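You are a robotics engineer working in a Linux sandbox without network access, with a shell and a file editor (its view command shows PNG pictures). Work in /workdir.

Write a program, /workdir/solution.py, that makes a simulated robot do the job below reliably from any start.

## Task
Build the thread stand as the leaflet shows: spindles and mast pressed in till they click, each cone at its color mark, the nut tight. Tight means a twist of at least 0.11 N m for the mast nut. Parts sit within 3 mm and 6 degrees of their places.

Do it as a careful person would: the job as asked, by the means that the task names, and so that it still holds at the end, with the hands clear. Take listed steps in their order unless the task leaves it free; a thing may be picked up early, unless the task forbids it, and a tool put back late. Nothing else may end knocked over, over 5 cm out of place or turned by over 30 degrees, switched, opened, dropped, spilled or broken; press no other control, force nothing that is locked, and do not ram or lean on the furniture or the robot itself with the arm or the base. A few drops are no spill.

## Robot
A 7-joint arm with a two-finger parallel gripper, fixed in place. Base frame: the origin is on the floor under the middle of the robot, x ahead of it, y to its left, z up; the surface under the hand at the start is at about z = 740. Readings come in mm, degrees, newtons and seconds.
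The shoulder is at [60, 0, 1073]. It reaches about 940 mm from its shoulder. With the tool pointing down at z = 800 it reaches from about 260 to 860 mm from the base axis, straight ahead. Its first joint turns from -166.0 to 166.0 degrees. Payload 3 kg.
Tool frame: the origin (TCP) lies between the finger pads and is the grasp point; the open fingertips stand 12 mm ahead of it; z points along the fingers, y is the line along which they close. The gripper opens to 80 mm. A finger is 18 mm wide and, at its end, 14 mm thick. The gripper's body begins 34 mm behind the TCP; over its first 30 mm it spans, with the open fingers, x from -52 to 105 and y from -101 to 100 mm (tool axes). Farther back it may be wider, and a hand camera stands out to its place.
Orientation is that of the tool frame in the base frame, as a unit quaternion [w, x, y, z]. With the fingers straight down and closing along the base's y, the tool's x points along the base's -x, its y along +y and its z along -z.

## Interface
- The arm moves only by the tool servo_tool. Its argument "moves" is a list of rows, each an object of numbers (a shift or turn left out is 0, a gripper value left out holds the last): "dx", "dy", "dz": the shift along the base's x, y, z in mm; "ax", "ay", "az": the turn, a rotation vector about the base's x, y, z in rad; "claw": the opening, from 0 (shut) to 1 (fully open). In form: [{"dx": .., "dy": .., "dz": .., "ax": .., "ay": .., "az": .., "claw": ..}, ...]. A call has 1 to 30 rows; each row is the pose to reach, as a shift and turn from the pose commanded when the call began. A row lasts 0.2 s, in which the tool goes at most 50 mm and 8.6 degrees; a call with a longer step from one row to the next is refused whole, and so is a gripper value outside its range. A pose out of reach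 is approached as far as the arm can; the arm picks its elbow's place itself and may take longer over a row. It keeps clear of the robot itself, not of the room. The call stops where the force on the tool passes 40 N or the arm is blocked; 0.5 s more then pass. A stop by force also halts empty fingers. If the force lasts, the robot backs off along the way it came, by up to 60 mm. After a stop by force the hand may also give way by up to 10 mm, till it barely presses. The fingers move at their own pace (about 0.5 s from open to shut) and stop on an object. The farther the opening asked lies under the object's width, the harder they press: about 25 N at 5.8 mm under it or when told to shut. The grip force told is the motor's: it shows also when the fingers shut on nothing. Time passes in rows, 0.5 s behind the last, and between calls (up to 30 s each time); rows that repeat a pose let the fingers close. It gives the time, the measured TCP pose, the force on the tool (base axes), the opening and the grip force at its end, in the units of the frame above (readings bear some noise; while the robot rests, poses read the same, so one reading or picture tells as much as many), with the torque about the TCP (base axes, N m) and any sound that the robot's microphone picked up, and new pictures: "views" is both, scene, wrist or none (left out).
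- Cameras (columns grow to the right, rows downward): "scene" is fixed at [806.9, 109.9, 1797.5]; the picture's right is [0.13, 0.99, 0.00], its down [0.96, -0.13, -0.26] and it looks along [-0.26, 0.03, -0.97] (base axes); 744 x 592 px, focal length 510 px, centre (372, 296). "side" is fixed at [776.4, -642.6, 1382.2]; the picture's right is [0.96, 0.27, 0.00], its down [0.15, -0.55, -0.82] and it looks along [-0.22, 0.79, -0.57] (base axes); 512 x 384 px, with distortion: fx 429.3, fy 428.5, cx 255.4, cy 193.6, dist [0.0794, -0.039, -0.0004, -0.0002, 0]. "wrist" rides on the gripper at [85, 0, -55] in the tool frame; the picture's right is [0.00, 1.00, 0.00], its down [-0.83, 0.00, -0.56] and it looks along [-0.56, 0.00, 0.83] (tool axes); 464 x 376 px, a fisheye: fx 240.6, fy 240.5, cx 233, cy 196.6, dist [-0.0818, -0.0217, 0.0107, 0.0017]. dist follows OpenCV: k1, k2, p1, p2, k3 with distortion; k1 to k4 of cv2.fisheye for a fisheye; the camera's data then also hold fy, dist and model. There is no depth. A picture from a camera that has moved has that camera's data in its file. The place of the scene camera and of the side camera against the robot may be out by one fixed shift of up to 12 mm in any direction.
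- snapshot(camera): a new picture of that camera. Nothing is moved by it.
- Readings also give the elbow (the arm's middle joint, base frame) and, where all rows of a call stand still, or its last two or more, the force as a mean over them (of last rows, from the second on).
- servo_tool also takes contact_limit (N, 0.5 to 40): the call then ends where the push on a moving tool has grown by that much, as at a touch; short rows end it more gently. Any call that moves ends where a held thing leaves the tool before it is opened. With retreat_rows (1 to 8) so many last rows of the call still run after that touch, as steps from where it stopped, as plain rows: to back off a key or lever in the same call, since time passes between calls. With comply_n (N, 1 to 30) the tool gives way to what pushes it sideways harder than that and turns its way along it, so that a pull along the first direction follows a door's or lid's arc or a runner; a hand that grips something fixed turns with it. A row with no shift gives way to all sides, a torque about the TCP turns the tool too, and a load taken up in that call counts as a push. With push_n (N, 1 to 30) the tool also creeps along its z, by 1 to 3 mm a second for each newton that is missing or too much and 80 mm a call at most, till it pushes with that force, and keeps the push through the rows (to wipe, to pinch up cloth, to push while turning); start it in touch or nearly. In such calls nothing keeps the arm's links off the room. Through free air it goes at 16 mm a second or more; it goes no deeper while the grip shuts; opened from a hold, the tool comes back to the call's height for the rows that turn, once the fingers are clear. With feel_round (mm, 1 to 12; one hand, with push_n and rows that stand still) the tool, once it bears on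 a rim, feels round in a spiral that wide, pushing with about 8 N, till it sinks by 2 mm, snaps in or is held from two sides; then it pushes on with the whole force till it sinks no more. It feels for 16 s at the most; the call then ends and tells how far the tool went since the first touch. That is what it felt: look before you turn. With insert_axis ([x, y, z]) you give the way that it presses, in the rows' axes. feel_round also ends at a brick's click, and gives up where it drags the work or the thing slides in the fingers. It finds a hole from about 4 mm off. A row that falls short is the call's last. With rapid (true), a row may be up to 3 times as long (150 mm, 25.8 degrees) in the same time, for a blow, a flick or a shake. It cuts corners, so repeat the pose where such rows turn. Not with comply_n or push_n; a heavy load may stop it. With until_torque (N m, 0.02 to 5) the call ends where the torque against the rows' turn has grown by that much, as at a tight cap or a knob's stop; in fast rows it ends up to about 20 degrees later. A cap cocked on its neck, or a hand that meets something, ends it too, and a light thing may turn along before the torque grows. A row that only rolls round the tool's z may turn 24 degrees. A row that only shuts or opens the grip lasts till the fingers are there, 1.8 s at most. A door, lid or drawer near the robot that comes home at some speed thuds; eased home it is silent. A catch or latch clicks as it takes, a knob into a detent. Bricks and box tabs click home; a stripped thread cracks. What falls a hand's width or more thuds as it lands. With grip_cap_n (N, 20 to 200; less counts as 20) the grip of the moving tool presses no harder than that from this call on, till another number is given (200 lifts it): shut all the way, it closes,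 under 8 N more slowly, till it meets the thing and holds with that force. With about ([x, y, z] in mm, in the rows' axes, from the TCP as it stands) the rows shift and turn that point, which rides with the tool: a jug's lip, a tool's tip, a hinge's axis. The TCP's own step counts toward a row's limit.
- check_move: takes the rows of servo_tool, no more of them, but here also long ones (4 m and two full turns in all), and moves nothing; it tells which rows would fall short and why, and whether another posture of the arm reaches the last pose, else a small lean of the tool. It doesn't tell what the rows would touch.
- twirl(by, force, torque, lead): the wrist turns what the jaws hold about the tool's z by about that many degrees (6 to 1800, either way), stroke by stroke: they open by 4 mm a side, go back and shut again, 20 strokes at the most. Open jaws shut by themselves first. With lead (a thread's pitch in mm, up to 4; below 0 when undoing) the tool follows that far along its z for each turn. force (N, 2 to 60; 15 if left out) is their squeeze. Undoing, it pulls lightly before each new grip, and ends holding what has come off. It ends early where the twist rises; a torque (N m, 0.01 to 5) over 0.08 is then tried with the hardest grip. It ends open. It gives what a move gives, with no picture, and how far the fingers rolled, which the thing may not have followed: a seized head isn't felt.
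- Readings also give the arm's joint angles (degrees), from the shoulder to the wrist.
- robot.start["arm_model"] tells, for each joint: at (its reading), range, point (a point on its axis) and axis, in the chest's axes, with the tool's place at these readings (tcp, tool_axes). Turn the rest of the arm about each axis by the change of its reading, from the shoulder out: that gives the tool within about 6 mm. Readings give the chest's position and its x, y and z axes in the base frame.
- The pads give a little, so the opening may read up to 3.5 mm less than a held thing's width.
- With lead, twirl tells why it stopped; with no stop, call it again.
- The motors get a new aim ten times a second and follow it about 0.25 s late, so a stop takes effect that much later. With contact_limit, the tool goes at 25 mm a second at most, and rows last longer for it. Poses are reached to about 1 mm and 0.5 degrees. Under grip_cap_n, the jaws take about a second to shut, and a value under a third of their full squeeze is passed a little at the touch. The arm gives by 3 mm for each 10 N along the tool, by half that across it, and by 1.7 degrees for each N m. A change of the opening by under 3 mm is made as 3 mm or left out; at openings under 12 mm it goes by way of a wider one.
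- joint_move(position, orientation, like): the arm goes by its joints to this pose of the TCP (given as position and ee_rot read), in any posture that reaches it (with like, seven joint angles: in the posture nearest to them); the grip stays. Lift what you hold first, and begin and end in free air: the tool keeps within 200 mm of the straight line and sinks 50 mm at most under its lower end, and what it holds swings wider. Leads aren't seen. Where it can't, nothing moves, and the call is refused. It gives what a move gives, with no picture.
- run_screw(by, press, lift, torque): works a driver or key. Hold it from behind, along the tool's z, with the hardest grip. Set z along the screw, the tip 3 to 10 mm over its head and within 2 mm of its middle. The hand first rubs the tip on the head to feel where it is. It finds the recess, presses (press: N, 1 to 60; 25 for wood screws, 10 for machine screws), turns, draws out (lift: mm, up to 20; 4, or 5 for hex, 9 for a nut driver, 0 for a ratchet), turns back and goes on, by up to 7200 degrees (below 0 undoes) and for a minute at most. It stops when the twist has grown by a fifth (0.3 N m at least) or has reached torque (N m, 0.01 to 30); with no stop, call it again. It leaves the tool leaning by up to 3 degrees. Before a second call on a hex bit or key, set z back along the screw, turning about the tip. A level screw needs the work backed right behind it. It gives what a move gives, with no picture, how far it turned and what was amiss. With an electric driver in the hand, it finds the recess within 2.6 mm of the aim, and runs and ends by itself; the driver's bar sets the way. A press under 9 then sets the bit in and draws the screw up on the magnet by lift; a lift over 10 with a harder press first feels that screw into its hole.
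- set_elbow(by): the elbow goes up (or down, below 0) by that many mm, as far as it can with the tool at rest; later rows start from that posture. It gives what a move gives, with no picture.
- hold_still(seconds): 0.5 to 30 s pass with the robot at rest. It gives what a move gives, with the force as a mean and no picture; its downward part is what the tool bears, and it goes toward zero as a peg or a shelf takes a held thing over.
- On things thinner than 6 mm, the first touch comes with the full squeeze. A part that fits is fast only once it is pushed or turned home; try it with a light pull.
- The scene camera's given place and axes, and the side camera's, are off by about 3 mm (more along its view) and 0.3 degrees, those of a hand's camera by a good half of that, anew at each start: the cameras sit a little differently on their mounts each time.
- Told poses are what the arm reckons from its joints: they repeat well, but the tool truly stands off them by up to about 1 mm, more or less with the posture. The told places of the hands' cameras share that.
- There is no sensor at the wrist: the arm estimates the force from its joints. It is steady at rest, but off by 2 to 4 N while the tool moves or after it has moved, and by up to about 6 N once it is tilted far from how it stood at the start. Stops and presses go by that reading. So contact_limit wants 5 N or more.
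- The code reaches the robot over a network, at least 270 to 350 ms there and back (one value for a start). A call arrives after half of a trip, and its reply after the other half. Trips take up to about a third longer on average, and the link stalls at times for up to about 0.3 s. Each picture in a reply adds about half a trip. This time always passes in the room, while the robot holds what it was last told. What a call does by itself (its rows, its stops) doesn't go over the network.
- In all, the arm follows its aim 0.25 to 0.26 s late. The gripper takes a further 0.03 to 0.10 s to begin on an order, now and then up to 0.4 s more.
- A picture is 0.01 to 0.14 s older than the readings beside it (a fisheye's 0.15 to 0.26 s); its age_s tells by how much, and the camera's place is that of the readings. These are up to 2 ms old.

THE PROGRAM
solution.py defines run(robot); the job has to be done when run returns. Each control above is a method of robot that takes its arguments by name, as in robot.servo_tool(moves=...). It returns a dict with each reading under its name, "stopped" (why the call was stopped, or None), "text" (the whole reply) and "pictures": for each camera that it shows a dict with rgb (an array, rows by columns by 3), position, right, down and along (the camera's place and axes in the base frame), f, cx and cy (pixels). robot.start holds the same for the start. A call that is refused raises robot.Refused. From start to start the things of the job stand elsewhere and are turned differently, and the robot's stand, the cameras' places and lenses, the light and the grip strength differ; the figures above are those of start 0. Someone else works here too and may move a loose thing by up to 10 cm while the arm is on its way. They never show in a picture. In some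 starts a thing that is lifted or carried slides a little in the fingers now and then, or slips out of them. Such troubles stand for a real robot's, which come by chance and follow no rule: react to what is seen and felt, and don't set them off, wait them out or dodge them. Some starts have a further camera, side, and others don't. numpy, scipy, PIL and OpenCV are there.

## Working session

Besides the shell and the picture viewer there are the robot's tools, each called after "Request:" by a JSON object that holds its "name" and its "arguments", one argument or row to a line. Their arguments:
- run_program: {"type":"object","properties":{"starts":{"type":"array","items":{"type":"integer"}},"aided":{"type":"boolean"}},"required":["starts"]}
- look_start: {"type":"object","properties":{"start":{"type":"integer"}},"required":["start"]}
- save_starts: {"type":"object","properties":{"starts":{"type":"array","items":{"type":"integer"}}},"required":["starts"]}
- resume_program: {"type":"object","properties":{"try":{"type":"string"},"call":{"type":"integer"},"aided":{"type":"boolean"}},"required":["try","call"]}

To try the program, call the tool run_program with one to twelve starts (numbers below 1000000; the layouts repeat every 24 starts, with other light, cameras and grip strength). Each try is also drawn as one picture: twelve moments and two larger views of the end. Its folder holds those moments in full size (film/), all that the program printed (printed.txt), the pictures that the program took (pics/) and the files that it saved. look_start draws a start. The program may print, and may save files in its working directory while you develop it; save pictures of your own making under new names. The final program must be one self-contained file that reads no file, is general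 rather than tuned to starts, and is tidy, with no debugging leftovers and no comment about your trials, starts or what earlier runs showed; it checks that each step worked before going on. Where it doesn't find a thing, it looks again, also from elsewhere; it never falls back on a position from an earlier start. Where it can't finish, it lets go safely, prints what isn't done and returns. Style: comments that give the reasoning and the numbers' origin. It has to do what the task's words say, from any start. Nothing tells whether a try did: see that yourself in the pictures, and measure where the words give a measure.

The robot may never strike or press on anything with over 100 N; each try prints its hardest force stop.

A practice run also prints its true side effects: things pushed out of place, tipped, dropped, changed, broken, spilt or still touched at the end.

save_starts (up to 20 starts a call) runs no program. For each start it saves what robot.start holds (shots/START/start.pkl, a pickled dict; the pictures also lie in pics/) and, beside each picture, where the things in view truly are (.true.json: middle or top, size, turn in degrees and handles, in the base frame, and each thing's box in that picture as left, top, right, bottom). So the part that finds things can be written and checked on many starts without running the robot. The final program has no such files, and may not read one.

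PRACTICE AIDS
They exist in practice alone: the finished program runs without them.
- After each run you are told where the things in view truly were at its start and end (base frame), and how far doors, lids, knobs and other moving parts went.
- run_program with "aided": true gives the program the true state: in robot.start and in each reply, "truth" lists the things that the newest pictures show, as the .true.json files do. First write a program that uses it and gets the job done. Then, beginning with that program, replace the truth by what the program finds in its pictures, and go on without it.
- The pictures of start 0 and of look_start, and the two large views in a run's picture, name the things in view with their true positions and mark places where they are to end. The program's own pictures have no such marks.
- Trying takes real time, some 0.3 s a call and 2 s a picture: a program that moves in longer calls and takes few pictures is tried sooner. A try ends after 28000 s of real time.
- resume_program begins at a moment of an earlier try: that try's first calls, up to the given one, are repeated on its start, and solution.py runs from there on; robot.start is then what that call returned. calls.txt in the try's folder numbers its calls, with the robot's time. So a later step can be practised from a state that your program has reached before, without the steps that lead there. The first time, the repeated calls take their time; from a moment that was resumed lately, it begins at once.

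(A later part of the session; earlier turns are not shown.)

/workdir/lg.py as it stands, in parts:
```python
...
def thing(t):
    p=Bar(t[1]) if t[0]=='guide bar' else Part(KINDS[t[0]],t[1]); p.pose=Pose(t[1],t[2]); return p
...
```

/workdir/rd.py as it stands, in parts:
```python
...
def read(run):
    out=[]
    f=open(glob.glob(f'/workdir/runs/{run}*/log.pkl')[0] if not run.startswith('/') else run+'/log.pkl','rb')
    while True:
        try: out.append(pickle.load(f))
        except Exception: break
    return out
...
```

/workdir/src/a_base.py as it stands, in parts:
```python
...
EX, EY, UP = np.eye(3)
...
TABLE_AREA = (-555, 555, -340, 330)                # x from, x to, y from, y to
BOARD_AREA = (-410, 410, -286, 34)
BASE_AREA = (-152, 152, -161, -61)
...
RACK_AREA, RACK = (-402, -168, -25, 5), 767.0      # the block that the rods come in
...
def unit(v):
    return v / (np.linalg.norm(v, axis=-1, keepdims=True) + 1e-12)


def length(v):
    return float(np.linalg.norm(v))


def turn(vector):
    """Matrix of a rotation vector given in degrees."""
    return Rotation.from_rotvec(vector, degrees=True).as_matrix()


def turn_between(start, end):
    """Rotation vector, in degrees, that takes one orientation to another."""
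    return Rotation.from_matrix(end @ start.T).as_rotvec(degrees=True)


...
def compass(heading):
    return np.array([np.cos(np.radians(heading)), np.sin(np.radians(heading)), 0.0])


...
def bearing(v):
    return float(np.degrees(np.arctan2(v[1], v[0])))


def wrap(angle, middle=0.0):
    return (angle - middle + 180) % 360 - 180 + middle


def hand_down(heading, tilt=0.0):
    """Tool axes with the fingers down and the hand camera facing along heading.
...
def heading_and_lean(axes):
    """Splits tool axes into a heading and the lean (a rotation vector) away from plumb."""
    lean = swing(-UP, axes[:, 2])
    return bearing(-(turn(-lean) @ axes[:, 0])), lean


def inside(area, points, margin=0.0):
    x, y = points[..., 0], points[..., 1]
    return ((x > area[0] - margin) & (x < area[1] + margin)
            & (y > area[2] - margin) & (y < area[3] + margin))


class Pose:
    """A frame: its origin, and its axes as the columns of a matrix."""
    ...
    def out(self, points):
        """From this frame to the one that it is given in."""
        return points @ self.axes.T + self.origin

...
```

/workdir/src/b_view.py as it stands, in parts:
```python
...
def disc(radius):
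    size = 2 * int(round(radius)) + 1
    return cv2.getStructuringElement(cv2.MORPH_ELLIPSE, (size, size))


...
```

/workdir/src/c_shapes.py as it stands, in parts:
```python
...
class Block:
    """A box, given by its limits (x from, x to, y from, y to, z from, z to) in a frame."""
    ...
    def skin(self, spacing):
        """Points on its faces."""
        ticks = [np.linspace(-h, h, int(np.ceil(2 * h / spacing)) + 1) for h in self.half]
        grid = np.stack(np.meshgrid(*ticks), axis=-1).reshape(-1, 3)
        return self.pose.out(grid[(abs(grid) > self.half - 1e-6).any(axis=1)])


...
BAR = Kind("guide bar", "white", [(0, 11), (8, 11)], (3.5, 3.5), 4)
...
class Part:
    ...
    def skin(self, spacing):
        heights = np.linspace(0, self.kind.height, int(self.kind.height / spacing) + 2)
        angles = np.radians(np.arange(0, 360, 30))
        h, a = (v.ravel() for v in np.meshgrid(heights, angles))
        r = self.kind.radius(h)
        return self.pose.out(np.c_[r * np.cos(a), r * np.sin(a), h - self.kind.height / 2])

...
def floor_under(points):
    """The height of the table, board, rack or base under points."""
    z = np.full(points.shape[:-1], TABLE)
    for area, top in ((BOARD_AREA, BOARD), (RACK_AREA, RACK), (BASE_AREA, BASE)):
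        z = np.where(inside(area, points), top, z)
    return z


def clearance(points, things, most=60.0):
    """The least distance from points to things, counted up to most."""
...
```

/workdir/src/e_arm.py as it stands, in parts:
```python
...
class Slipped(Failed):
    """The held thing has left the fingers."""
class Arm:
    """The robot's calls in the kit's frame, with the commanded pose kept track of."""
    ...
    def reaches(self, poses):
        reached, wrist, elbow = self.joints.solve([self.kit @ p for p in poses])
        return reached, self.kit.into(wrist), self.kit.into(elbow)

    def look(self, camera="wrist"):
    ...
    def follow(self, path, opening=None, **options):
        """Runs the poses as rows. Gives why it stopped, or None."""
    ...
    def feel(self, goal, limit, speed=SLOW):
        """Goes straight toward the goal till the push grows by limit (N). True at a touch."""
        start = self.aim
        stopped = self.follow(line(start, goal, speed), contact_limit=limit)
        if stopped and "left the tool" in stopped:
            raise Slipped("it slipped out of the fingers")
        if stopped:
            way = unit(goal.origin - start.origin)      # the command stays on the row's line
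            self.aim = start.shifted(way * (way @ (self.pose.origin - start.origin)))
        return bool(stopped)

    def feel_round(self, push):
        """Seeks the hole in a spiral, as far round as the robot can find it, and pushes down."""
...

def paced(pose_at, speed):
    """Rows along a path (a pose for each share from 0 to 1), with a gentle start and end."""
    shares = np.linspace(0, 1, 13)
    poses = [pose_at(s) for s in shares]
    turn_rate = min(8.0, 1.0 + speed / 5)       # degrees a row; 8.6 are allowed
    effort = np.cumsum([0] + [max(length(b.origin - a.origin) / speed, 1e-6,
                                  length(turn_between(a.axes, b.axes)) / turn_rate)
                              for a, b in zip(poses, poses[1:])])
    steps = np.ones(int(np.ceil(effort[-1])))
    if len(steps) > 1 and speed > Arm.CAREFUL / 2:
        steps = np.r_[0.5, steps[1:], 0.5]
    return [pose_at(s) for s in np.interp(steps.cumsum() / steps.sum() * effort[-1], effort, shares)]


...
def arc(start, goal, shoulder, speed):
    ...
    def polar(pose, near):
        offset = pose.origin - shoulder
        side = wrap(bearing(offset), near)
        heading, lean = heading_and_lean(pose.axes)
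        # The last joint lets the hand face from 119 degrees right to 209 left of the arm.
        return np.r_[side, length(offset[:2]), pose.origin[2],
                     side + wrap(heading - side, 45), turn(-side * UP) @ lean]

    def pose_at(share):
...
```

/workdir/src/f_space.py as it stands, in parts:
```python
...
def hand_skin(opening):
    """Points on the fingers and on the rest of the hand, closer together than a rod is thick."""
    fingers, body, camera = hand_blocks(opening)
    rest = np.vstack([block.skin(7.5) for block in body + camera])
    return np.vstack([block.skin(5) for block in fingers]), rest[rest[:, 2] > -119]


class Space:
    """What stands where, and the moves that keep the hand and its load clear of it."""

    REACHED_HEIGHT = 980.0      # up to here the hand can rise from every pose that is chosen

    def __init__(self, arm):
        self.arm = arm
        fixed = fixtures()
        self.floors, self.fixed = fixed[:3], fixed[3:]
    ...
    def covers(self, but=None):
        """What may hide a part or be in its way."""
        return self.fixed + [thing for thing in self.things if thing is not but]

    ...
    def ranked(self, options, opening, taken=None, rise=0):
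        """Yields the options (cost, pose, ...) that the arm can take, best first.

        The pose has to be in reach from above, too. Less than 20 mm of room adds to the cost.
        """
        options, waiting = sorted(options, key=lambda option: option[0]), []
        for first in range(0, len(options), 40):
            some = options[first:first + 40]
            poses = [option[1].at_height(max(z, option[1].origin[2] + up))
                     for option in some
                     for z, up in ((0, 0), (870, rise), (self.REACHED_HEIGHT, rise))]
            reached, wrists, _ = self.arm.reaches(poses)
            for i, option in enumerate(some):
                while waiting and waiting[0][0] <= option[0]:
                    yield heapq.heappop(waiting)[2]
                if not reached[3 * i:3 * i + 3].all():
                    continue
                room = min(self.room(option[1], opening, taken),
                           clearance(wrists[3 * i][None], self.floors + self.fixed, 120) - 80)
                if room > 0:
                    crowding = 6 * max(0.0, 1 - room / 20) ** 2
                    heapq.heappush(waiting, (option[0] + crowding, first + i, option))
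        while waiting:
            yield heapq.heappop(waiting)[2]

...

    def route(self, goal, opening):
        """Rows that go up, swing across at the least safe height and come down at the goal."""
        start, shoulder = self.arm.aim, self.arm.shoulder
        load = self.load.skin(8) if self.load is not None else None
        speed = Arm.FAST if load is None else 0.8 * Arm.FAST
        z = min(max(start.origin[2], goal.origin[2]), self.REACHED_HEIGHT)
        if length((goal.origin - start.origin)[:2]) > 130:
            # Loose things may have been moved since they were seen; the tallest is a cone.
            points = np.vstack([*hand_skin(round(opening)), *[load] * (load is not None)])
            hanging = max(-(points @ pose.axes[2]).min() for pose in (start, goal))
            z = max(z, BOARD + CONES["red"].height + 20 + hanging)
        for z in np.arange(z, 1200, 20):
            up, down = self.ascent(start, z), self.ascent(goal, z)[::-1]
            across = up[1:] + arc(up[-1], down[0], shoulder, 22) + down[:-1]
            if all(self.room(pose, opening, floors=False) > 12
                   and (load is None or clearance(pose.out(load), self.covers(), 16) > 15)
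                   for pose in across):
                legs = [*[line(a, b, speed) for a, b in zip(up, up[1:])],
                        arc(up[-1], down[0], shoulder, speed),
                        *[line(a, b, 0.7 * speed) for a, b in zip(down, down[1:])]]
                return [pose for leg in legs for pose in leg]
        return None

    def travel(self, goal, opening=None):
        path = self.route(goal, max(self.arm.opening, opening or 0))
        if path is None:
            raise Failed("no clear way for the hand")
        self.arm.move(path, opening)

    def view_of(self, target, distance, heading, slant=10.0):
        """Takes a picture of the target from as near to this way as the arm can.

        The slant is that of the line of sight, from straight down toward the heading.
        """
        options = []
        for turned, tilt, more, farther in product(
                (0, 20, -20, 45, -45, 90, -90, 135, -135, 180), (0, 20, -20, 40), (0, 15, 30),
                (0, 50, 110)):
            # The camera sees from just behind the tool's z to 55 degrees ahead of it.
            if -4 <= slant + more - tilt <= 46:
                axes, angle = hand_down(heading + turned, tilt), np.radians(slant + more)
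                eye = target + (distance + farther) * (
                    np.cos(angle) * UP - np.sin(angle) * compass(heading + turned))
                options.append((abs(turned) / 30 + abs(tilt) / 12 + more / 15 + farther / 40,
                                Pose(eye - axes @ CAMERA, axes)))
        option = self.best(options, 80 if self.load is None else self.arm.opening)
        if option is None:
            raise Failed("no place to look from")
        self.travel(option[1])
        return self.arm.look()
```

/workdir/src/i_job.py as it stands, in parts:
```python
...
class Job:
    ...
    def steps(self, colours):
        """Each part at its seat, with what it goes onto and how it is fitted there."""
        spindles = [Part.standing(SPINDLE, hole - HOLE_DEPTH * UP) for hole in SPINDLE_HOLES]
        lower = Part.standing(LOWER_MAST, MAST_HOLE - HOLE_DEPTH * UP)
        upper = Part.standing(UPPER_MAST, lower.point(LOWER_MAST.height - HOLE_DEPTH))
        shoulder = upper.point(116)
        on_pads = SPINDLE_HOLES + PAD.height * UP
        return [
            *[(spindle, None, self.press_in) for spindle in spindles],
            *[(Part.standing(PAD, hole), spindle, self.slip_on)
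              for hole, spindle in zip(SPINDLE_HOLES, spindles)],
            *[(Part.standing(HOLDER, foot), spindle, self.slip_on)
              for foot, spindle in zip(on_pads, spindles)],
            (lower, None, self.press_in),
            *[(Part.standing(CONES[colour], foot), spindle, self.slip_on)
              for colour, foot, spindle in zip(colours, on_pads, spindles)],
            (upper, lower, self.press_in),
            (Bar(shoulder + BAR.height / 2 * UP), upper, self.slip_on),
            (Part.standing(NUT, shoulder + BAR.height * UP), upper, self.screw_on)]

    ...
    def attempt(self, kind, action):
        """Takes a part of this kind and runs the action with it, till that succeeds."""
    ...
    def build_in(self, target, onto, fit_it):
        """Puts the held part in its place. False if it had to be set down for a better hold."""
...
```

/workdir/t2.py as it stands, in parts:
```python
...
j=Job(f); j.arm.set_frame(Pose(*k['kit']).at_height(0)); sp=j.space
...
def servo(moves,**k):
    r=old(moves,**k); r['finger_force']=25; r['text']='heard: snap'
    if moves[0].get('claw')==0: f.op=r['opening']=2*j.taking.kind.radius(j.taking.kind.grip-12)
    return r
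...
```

```bash
cd /workdir && cat rd.py && for s in 96 97 98 99 100 101 102 103 104 105 106 107; do echo "== $s"; grep -n -i -B1 "FAILED" runs/014_start$s/log.txt | grep -v "^--" | cut -c1-170 | grep -v "foam pad .*T0.0/0$" | head -8; done
```

```text
import pickle, cv2, glob, numpy as np
def read(run):
    out=[]
    f=open(glob.glob(f'/workdir/runs/{run}*/log.pkl')[0] if not run.startswith('/') else run+'/log.pkl','rb')
    while True:
        try: out.append(pickle.load(f))
        except Exception: break
    return out
def decode(r):
    r=dict(r)
    if r.get('pictures'): r['pictures']={k:dict(v,rgb=cv2.imdecode(v['rgb'],1)[...,::-1].copy()) for k,v in r['pictures'].items()}
    return r
def src(): return ''.join(open(f).read() for f in sorted(glob.glob('/workdir/src/*.py')))
== 96
214-[540 t819]     servo_tool {} z 775.2 F [ 0.  -2.   1.1] op 40.0 ['stops so far: 1, the hardest at 48 N']
215:[541 t819] look_again FAILED Lost it isn't where it was last seen guide bar [-497.6 -190.5  744.5] T0.3/86 yaw 90.1
216:[541 t819] take FAILED Lost it isn't where it was last seen guide bar [-500.2 -190.2  744.1] T0.0/-64 yaw 90.2
== 97
35-[129 t222]     servo_tool {} z 956.3 F [ 1.4  0.3 -0.3] op 0.0 ['stopped in row 4: the held thing left the tool']
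36:[129 t222] bring FAILED Slipped it slipped out of the fingers spindle [  37.5 -127.   800.5] T0.0/0
37:[129 t222] build_in FAILED Slipped it slipped out of the fingers spindle [  37.5 -127.   800.5] T0.0/0
== 98
64-[197 t295]     servo_tool {} z 764.3 F [-0.9  1.1  0.4] op 40.2 ['stopped in row 1: the held thing left the tool']
65:[197 t295] take FAILED Slipped it slipped out of the fingers foam pad [-354.9  -85.4  752.9] T0.0/111
104-[283 t428] look_at cone holder [-138.8 -249.1  768.2] T0.0/-30 L 0.91 was [ 0.2  0.1 -0.4] true-est [-0.7 -0.2 -0.2] T0
105:[287 t432] look_again FAILED Lost it isn't where it was last seen cone holder [-138.8 -249.1  768.2] T0.0/-30
106:[287 t432] take FAILED Lost it isn't where it was last seen cone holder [-138.6 -249.   767.8] T0.0/-76
== 99
== 100
54-[173 t264]     servo_tool {} z 764.4 F [-0.8 -1.2 -1.6] op 34.0 ['stopped in row 1: the held thing left the tool']
55:[173 t264] take FAILED Slipped it slipped out of the fingers foam pad [-315.  -274.1  753.1] T0.0/165
67-[202 t311]     servo_tool {} z 765.1 F [ 0.4  0.4 -0.9] op 38.6 ['stopped in row 1: the held thing left the tool']
68:[202 t311] take FAILED Slipped it slipped out of the fingers foam pad [-316.  -178.1  753.2] T0.0/137
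== 101
102-[279 t428] look_at cone holder [-210.1 -303.4  763.4] T1.8/-128 L 0.94 was [-0.3  0.1 -4.4] true-est [-0.1 -0.2 -4.4] T0
103:[283 t432] look_again FAILED Lost it isn't where it was last seen cone holder [-210.1 -303.4  763.4] T1.8/-128
104:[283 t432] take FAILED Lost it isn't where it was last seen cone holder [-210.4 -303.4  759. ] T0.0/58
== 102
211-[528 t778]     servo_tool {} z 1012.8 F [-3.2  0.3 -0.2] op 0.0 ['heard: thud', 'stopped in row 18: the held thing left the tool']
212:[528 t778] bring FAILED Slipped it slipped out of the fingers guide bar [  0. -81. 975.] T0.0/0 yaw 0.0 upper mast [  0.  -81.  921.2] T0.0/0
213:[528 t778] build_in FAILED Slipped it slipped out of the fingers guide bar [  0. -81. 975.] T0.0/0 yaw 0.0 upper mast [  0.  -81.  921.2] T0.0/0
== 103
45-[150 t251]     servo_tool {} z 994.2 F [-2.6 -0.5  2.5] op 0.0 ['heard: thud', 'stopped in row 13: the held thing left the tool']
46:[150 t251] bring FAILED Slipped it slipped out of the fingers spindle [ 112.5 -127.   800.5] T0.0/0
47:[150 t251] build_in FAILED Slipped it slipped out of the fingers spindle [ 112.5 -127.   800.5] T0.0/0
== 104
10-[63 t99]     servo_tool {} z 902.9 F [2.1 0.6 1.8] op 0.0 ['heard: thud', 'stopped in row 23: the held thing left the tool']
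11:[63 t99] set_down FAILED Slipped it slipped out of the fingers
22-[107 t156]     servo_tool {} z 858.6 F [ 0.5  0.  -0.9] op 0.0 ['stopped in row 4: the held thing left the tool']
23:[107 t156] take FAILED Slipped it slipped out of the fingers spindle [-385.1  -11.1  794.5] T0.2/154
== 105
206-[523 t796]     servo_tool {'contact_limit': 7} z 764.3 F [ 0.1 -0.2  2.2] op 43.2 []
207:[526 t801] take FAILED Lost the fingers closed to 0 mm nut [ 255.9 -241.2  756.6] T0.0/54
== 106
15-[80 t131]     servo_tool {} z 858.6 F [-1.6 -0.8  0. ] op 0.0 ['stopped in row 4: the held thing left the tool']
16:[80 t131] take FAILED Slipped it slipped out of the fingers spindle [-384.9  -10.8  794.5] T0.1/45
== 107
60-[184 t307] look_at foam pad [-373.3  -92.2  752.8] T0.0/106 L 0.94 was [0.4 0.3 0.1] true-est [-0.2  0.1  0.2] T0
61:[188 t311] look_again FAILED Lost it isn't where it was last seen foam pad [-373.3  -92.2  752.8] T0.0/106
62:[188 t311] take FAILED Lost it isn't where it was last seen foam pad [-372.9  -91.8  753. ] T0.0/116
```

View /workdir/start0/pics/000_side.png

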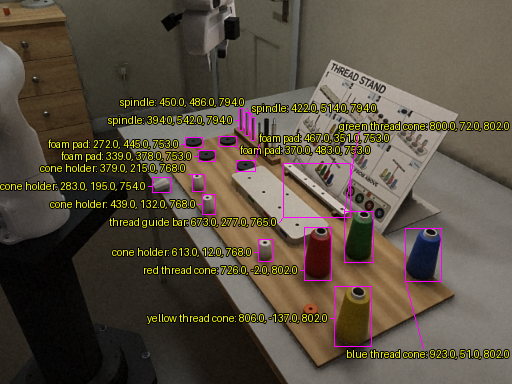

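```bash
cd /workdir && cp -r src src_014b && python3 - <<'EOF'
import re
def sub(f, a, b, n=1):
    s=open(f).read(); assert s.count(a)>=1, (f,a); open(f,'w').write(s.replace(a,b) if n==0 else s.replace(a,b,n))
# ---- arm
f='src/e_arm.py'
s=open(f).read()
i=s.index('def paced(')
s=s[:i]+'''def paced(pose_at, speed, pieces=12):
    """Rows along a path (a pose for each share from 0 to 1), with a gentle start and end."""
    shares = np.linspace(0, 1, pieces + 1)
    poses = [pose_at(s) for s in shares]
    turn_rate = min(8.0, 1.0 + speed / 5)       # degrees a row; 8.6 are allowed
    effort = np.cumsum([0] + [max(length(b.origin - a.origin) / speed, 1e-6,
                                  length(turn_between(a.axes, b.axes)) / turn_rate)
                              for a, b in zip(poses, poses[1:])])
    steps = np.ones(int(np.ceil(effort[-1])))
    if len(steps) > 1 and speed > Arm.CAREFUL / 2:
        steps = np.r_[0.5, steps[1:], 0.5]
    efforts = steps.cumsum() / steps.sum() * effort[-1]
    return [pose_at(share) for share in np.interp(efforts, effort, shares)]


def between(start, goal, share):
    return Pose(start.origin + share * (goal.origin - start.origin),
                turn(share * turn_between(start.axes, goal.axes)) @ start.axes)


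def line(start, goal, speed):
    return paced(lambda share: between(start, goal, share), speed, 1)


def chain(poses, speed):
    """Rows through poses that lie close together."""
    def pose_at(share):
        i = min(int(share * pieces), pieces - 1)
        return between(poses[i], poses[i + 1], share * pieces - i)

    pieces = len(poses) - 1
    return paced(pose_at, speed, pieces)


def posture(pose, shoulder):
    """How the hand is turned and leans, seen along the arm."""
    side = bearing(pose.origin - shoulder)
    heading, lean = heading_and_lean(pose.axes)
    # The last joint lets the hand face from 119 degrees right to 209 left of the arm.
    return np.r_[wrap(heading - side, 45), turn(-side * UP) @ lean]


def pose_in(posture, place, shoulder):
    side = turn(UP * bearing(place - shoulder))
    return Pose(place, side @ turn(posture[1:]) @ hand_down(posture[0]))


def arc(start, goal, shoulder, speed):
    """Rows that swing round the shoulder, turning the hand the way that its last joint can."""
    def polar(pose, near):
        offset = pose.origin - shoulder
        return np.r_[wrap(bearing(offset), near), length(offset[:2]), offset[2],
                     posture(pose, shoulder)]

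    def pose_at(share):
        now = a + share * (b - a)
        return pose_in(now[3:], shoulder + now[1] * compass(now[0]) + now[2] * UP, shoulder)

    a = polar(start, 0)
    b = polar(goal, a[0])
    return paced(pose_at, speed)
'''
open(f,'w').write(s)
sub(f,'''        start = self.aim
        stopped = self.follow(line(start, goal, speed), contact_limit=limit)
        if stopped and "left the tool" in stopped:
            raise Slipped("it slipped out of the fingers")
        if stopped:
            way = unit(goal.origin - start.origin)      # the command stays on the row's line
            self.aim''','''        start = self.aim
        way = unit(goal.origin - start.origin)
        # A stop comes 0.25 s late, so the last 6 mm, where a touch is likeliest, go slowly.
        near = between(goal, start, min(1.0, 6 / (length(goal.origin - start.origin) + 1e-9)))
        stopped = self.follow(line(start, near, speed) + line(near, goal, min(speed, 2.0)),
                              contact_limit=limit)
        if stopped and "left the tool" in stopped:
            raise Slipped("it slipped out of the fingers")
        if stopped:     # the command stays on the row's line
            self.aim''')
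# ---- space
f='src/f_space.py'
sub(f,'''class Space:''','''class Relief:
    """For each place on the table, the height of the tallest thing within a margin of it."""

    STEP, CORNER, SIZE = 4.0, np.array([-800, -700]), np.array([400, 300])

    def __init__(self, things, margin):
        heights = floor_under(self.CORNER + self.STEP * np.moveaxis(np.indices(self.SIZE), 0, 2))
        points = np.vstack([thing.skin(self.STEP) for thing in things])
        np.maximum.at(heights, self.cells(points), points[:, 2])
        self.heights = cv2.dilate(heights.astype(np.float32), disc(margin / self.STEP))

    def cells(self, points):
        index = np.rint((points[:, :2] - self.CORNER) / self.STEP).astype(int)
        return tuple(np.clip(index, 0, self.SIZE - 1).T)

    def rise_for(self, points):
        """How far the points have to rise to be over everything."""
        return float((self.heights[self.cells(points)] - points[:, 2]).max())


class Space:''')
sub(f,'''            reached, wrists, _ = self.arm.reaches(poses)''','''            reached, wrists, elbows = self.arm.reaches(poses)''')
sub(f,'''                room = min(self.room(option[1], opening, taken),
                           clearance(wrists[3 * i][None], self.floors + self.fixed, 120) - 80)''','''                forearm = np.linspace(wrists[3 * i], elbows[3 * i], 8)
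                room = min(self.room(option[1], opening, taken),
                           clearance(forearm, self.floors + self.covers(), 100) - 70)''')
sub(f,'''        heading, lean = heading_and_lean(pose.axes)
        twist = wrap(heading - bearing(pose.origin - self.arm.shoulder), 45)
        now = wrap(heading_and_lean(self.arm.aim.axes)[0]
                   - bearing(self.arm.aim.origin - self.arm.shoulder), 45)
''','''        twist, now = (posture(p, self.arm.shoulder)[0] for p in (pose, self.arm.aim))
''')
sub(f,'''    def route(self, goal, opening):
        """Rows that go up, swing across at the least safe height and come down at the goal."""
''','''    def route(self, goal, opening):
        """Rows that lead to the goal, or None."""
        return (self.load and self.low_route(goal, opening)) or self.high_route(goal, opening)

    def low_route(self, goal, opening):
        """Rows that carry the load low over open ground, where a slip does the least harm."""
        start, shoulder = self.arm.aim, self.arm.shoulder
        relief, load = Relief(self.covers(), 14), self.load.skin(8)
        wrist = Block((-45, 45, -45, 45, -260, -120)).skin(15)
        points = np.vstack([*hand_skin(round(opening)), wrist, load])
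        a, b = start.origin, goal.origin
        first, last = posture(start, shoulder), posture(goal, shoulder)
        ways = [np.array([a, b])] + [
            np.array([a, [a[0] + share * (b[0] - a[0]), lane, 0], [b[0], lane, 0], b])
            for lane, share in product((-127, -170, -205, -240), (0, 0.35, 0.7))]
        routes = []
        for corners in ways:
            marks = np.r_[0, np.linalg.norm(np.diff(corners[:, :2], axis=0), axis=1).cumsum()]
            shares = np.linspace(0, 1, int(max(marks[-1] / 9, length(last - first) / 4)) + 2)
            x, y = (np.interp(shares * marks[-1], marks, corners[:, k]) for k in (0, 1))
            poses = [pose_in(first + share * (last - first), np.array([*place, 0]), shoulder)
                     for share, *place in zip(shares, x, y)]
            z = np.array([relief.rise_for(pose.out(points)) + 10 for pose in poses])
            z[0], z[-1] = max(z[0], a[2]), max(z[-1], b[2])
            # It climbs and sinks by two in one at most, so that it cuts no corners.
            z = (z - 2 * max(marks[-1], 40) * abs(shares[:, None] - shares)).max(axis=1)
            poses = [start, *map(Pose.at_height, poses, z), goal]
            routes.append((fall_risk(poses, load), poses))
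        for _, poses in sorted(routes, key=lambda route: route[0])[:5]:
            rows = [*line(start, poses[1], 28), *chain(poses[1:-1], 28), *line(poses[-2], goal, 20)]
            if self.arm.reaches(rows)[0].all():
                return rows
        return None

    def high_route(self, goal, opening):
        """Rows that go up, swing across at the least safe height and come down at the goal."""
''')
sub(f,'''        self.travel(option[1])
        return self.arm.look()
''','''        self.travel(option[1])
        return self.arm.look()


def fall_risk(poses, load):
    """A measure of how badly a load could fall on its way through the poses.

    The height of the fall counts, and more so the table's edge and the narrow gap between
    the base and the leaflet, where the hand could hardly get at it.
    """
    lowest = np.array([points[points[:, 2].argmin()] for points in (p.out(load) for p in poses)])
    harm = (40 + lowest[:, 2] - floor_under(lowest) + 120 * inside((-220, 220, -100, 200), lowest)
            + 120 * ~inside(TABLE_AREA, lowest, -80))
    return harm[1:] @ np.linalg.norm(np.diff([pose.origin for pose in poses], axis=0), axis=1)
''')
f='src/i_job.py'
sub(f,'''            *[(spindle, None, self.press_in) for spindle in spindles],''','''            # The far hole comes first, so that no spindle is carried over another.
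            *[(spindle, None, self.press_in) for spindle in spindles[::-1]],''')
EOF
export OMP_NUM_THREADS=1; time python3 - 48 < t2.py 2>&1 | cut -c1-150
```

```text
took guide bar [  0.   0. 765.] 0 h180 l16 sl 0 | set [-500. -190.  744.] 0 h-90 l0
took spindle [-305.   -10.   794.5] 0 h-150 l0 sl 0 | ('h165 l0', 0) t54 cpu5
took spindle [-345.   -10.   794.5] 0 h-150 l0 sl 0 | ('h165 l0', 0) t84 cpu7
took spindle [-385.   -10.   794.5] 0 h-165 l0 sl 0 | ('h165 l0', 0) t114 cpu10
took spindle [-265.   -10.   794.5] 0 h150 l10 sl -10 | ('h135 l10', 0) t141 cpu12
took foam pad [-402.5 -164.4  753. ] 0 h165 l0 sl 0 | ('h135 l0', 33) t169 cpu15
took foam pad [-307.7 -164.4  753. ] 0 h150 l0 sl 0 | ('h135 l0', 33) t197 cpu18
took foam pad [-198.1  -93.   753. ] 0 h135 l0 sl 0 | ('h135 l0', 33) t226 cpu21
took foam pad [-360.   -68.2  753. ] 0 h105 l0 sl 0 | ('h45 l0', 33) t258 cpu24
took cone holder [ -63.1 -267.7  768. ] 0 h60 l0 sl 0 | ('h45 l0', 9) t285 cpu26
took cone holder [-164.2 -251.4  768. ] 0 h60 l0 sl 0 | ('h45 l0', 9) t312 cpu28
took cone holder [ 144.8 -229.6  768. ] 0 h60 l0 sl 0 | ('h45 l0', 9) t340 cpu30
took cone holder [-218.  -333.4  754. ] 97 h90 l8 sl -105 | None t363 cpu30
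set [-350.  -180.   763.7] 95 h15 l10
took cone holder [-350.  -180.   763.7] 95 h-165 l55 sl 40 | None t393 cpu32
set [-350.  -180.   767.9] 0 h-45 l40
took cone holder [-350.  -180.   767.9] 0 h-150 l0 sl 0 | ('h135 l0', 9) t430 cpu35
took lower mast [-225.  -10.  809.] 0 h-180 l0 sl 0 | ('h150 l0', 0) t461 cpu37
took yellow cone [ 386.6 -198.6  802. ] 0 h120 l0 sl 0 | ('h165 l0', 0) t492 cpu39
took green cone [234.7 -55.  802. ] 0 h135 l0 sl 0 | ('h-180 l0', 0) t521 cpu41
took red cone [ 234.6 -159.6  802. ] 0 h135 l0 sl 0 | ('h150 l0', 0) t550 cpu42
took blue cone [336.5  17.1 802. ] 0 h60 l20 sl 20 | ('h135 l20', 0) t581 cpu45
took upper mast [-185.   -10.   817.2] 0 h165 l0 sl 0 | ('h150 l0', 0) t611 cpu46
took guide bar [-500. -190.  744.] 0 h90 l0 sl 0 | ('h0 l0', 0) t643 cpu48
nut: the fingers closed to 13 mm
nut: the fingers closed to 13 mm
nut: the fingers closed to 13 mm
nut: the fingers closed to 13 mm
nut: the fingers closed to 13 mm
nut: the fingers closed to 13 mm
nut: the fingers closed to 13 mm
nut: the fingers closed to 13 mm
Traceback (most recent call last):
  File "<stdin>", line 33, in <module>
  File "<string>", line 1851, in attempt
ds.Failed: the nut could not be fitted
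real	1m13.973s
user	1m13.199s
sys	0m0.296s
```

```bash
cd /workdir && sed -i 's/2\*j.taking.kind.radius(j.taking.kind.grip-12)/j.taking.kind.width_at(j.taking.kind.grip)-1/' t2.py && cat > /tmp/p.py <<'EOF'
import sys
sys.argv=['x','53']
code=open('t2.py').read().split("j.attempt(BAR,j.hands.set_down)")[0]
exec(code)
paths=[]
om=Arm.move
def mv(s,path,opening=None):
    if sp.load is not None and len(path)>6:
        sk=sp.load.skin(8); paths.append((sp.load.kind.name,np.array([min(p.out(sk),key=lambda q:q[2]) *[0,0,1]+p.out(sp.load.middle)*[1,1,0] for p in [s.aim]+path])))
    return om(s,path,opening)
Arm.move=mv
first=list(sp.things)
import io,contextlib
with contextlib.redirect_stdout(io.StringIO()):
    j.attempt(BAR,j.hands.set_down)
    for t,o,fi in j.steps(('yellow','green','red','blue')): j.attempt(t.kind,lambda:j.build_in(t,o,fi))
im=np.full((480,1150,3),255,np.uint8)
P=lambda p:(int(p[0]+575),int(100-p[1]))
for a in (TABLE_AREA,BOARD_AREA,BASE_AREA,RACK_AREA): cv2.rectangle(im,P((a[0],a[2])),P((a[1],a[3])),(150,150,150))
for t in first: cv2.circle(im,P(t.middle),int(t.kind.width/2),(0,0,0))
for n,p in paths:
    for a,b in zip(p,p[1:]):
        h=np.clip((b[2]-755)/130,0,1); cv2.line(im,P(a),P(b),(int(255*(1-h)),0,int(255*h)),1); cv2.circle(im,P(b),2,(int(255*(1-h)),0,int(255*h)),-1)
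    print(n,p[:,2].round().astype(int).tolist())
cv2.imwrite('v/a.png',im)
EOF
export OMP_NUM_THREADS=1; python3 - < /tmp/p.py 2>&1 | cut -c1-220 | awk 'NR%2==1'
```

```text
guide bar [787, 787, 776, 787, 786, 785, 784, 783, 783, 782, 781, 774, 773, 771, 767, 765, 766, 767, 767, 767, 767, 761, 751, 752, 752, 753, 763, 763]
spindle [779, 779, 782, 782, 780, 780, 780, 763, 760, 781, 781, 781, 781, 781, 781, 781, 781, 791, 791]
spindle [779, 790, 802, 809, 794, 779, 783, 784, 769, 759, 775, 781, 781, 791, 791]
foam pad [779, 779, 767, 759, 775, 793, 807, 829, 851, 856, 856, 856, 866, 866]
foam pad [770, 782, 805, 817, 824, 842, 866, 850, 828, 830, 818, 795, 771, 759, 759, 776, 790, 803, 820, 843, 856, 853, 854, 856, 854, 855, 856, 855, 856, 856, 866, 866]
cone holder [770, 770, 759, 759, 759, 759, 763, 785, 799, 812, 829, 854, 856, 866, 866]
cone holder [770, 770, 758, 759, 760, 765, 766, 766, 765, 766, 775, 770, 769, 769, 767, 765, 761, 759, 759, 759, 759, 760, 767, 767]
lower mast [781, 781, 777, 768, 759, 759, 759, 759, 759, 759, 759, 759, 759, 759, 759, 759, 759, 759, 769, 781, 789, 789, 781, 791, 791]
green cone [779, 779, 767, 759, 765, 783, 805, 829, 852, 856, 856, 856, 856, 858, 873, 877, 856, 866, 866]
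blue cone [779, 779, 766, 759, 759, 759, 759, 759, 759, 759, 759, 759, 759, 759, 759, 759, 759, 759, 759, 759, 766, 785, 809, 834, 855, 856, 857, 866, 866]
guide bar [770, 770, 758, 750, 767, 777, 777, 777, 777, 777, 777, 777, 785, 809, 829, 850, 872, 897, 921, 946, 970, 995, 998, 998, 998, 998, 1008, 1008]
```

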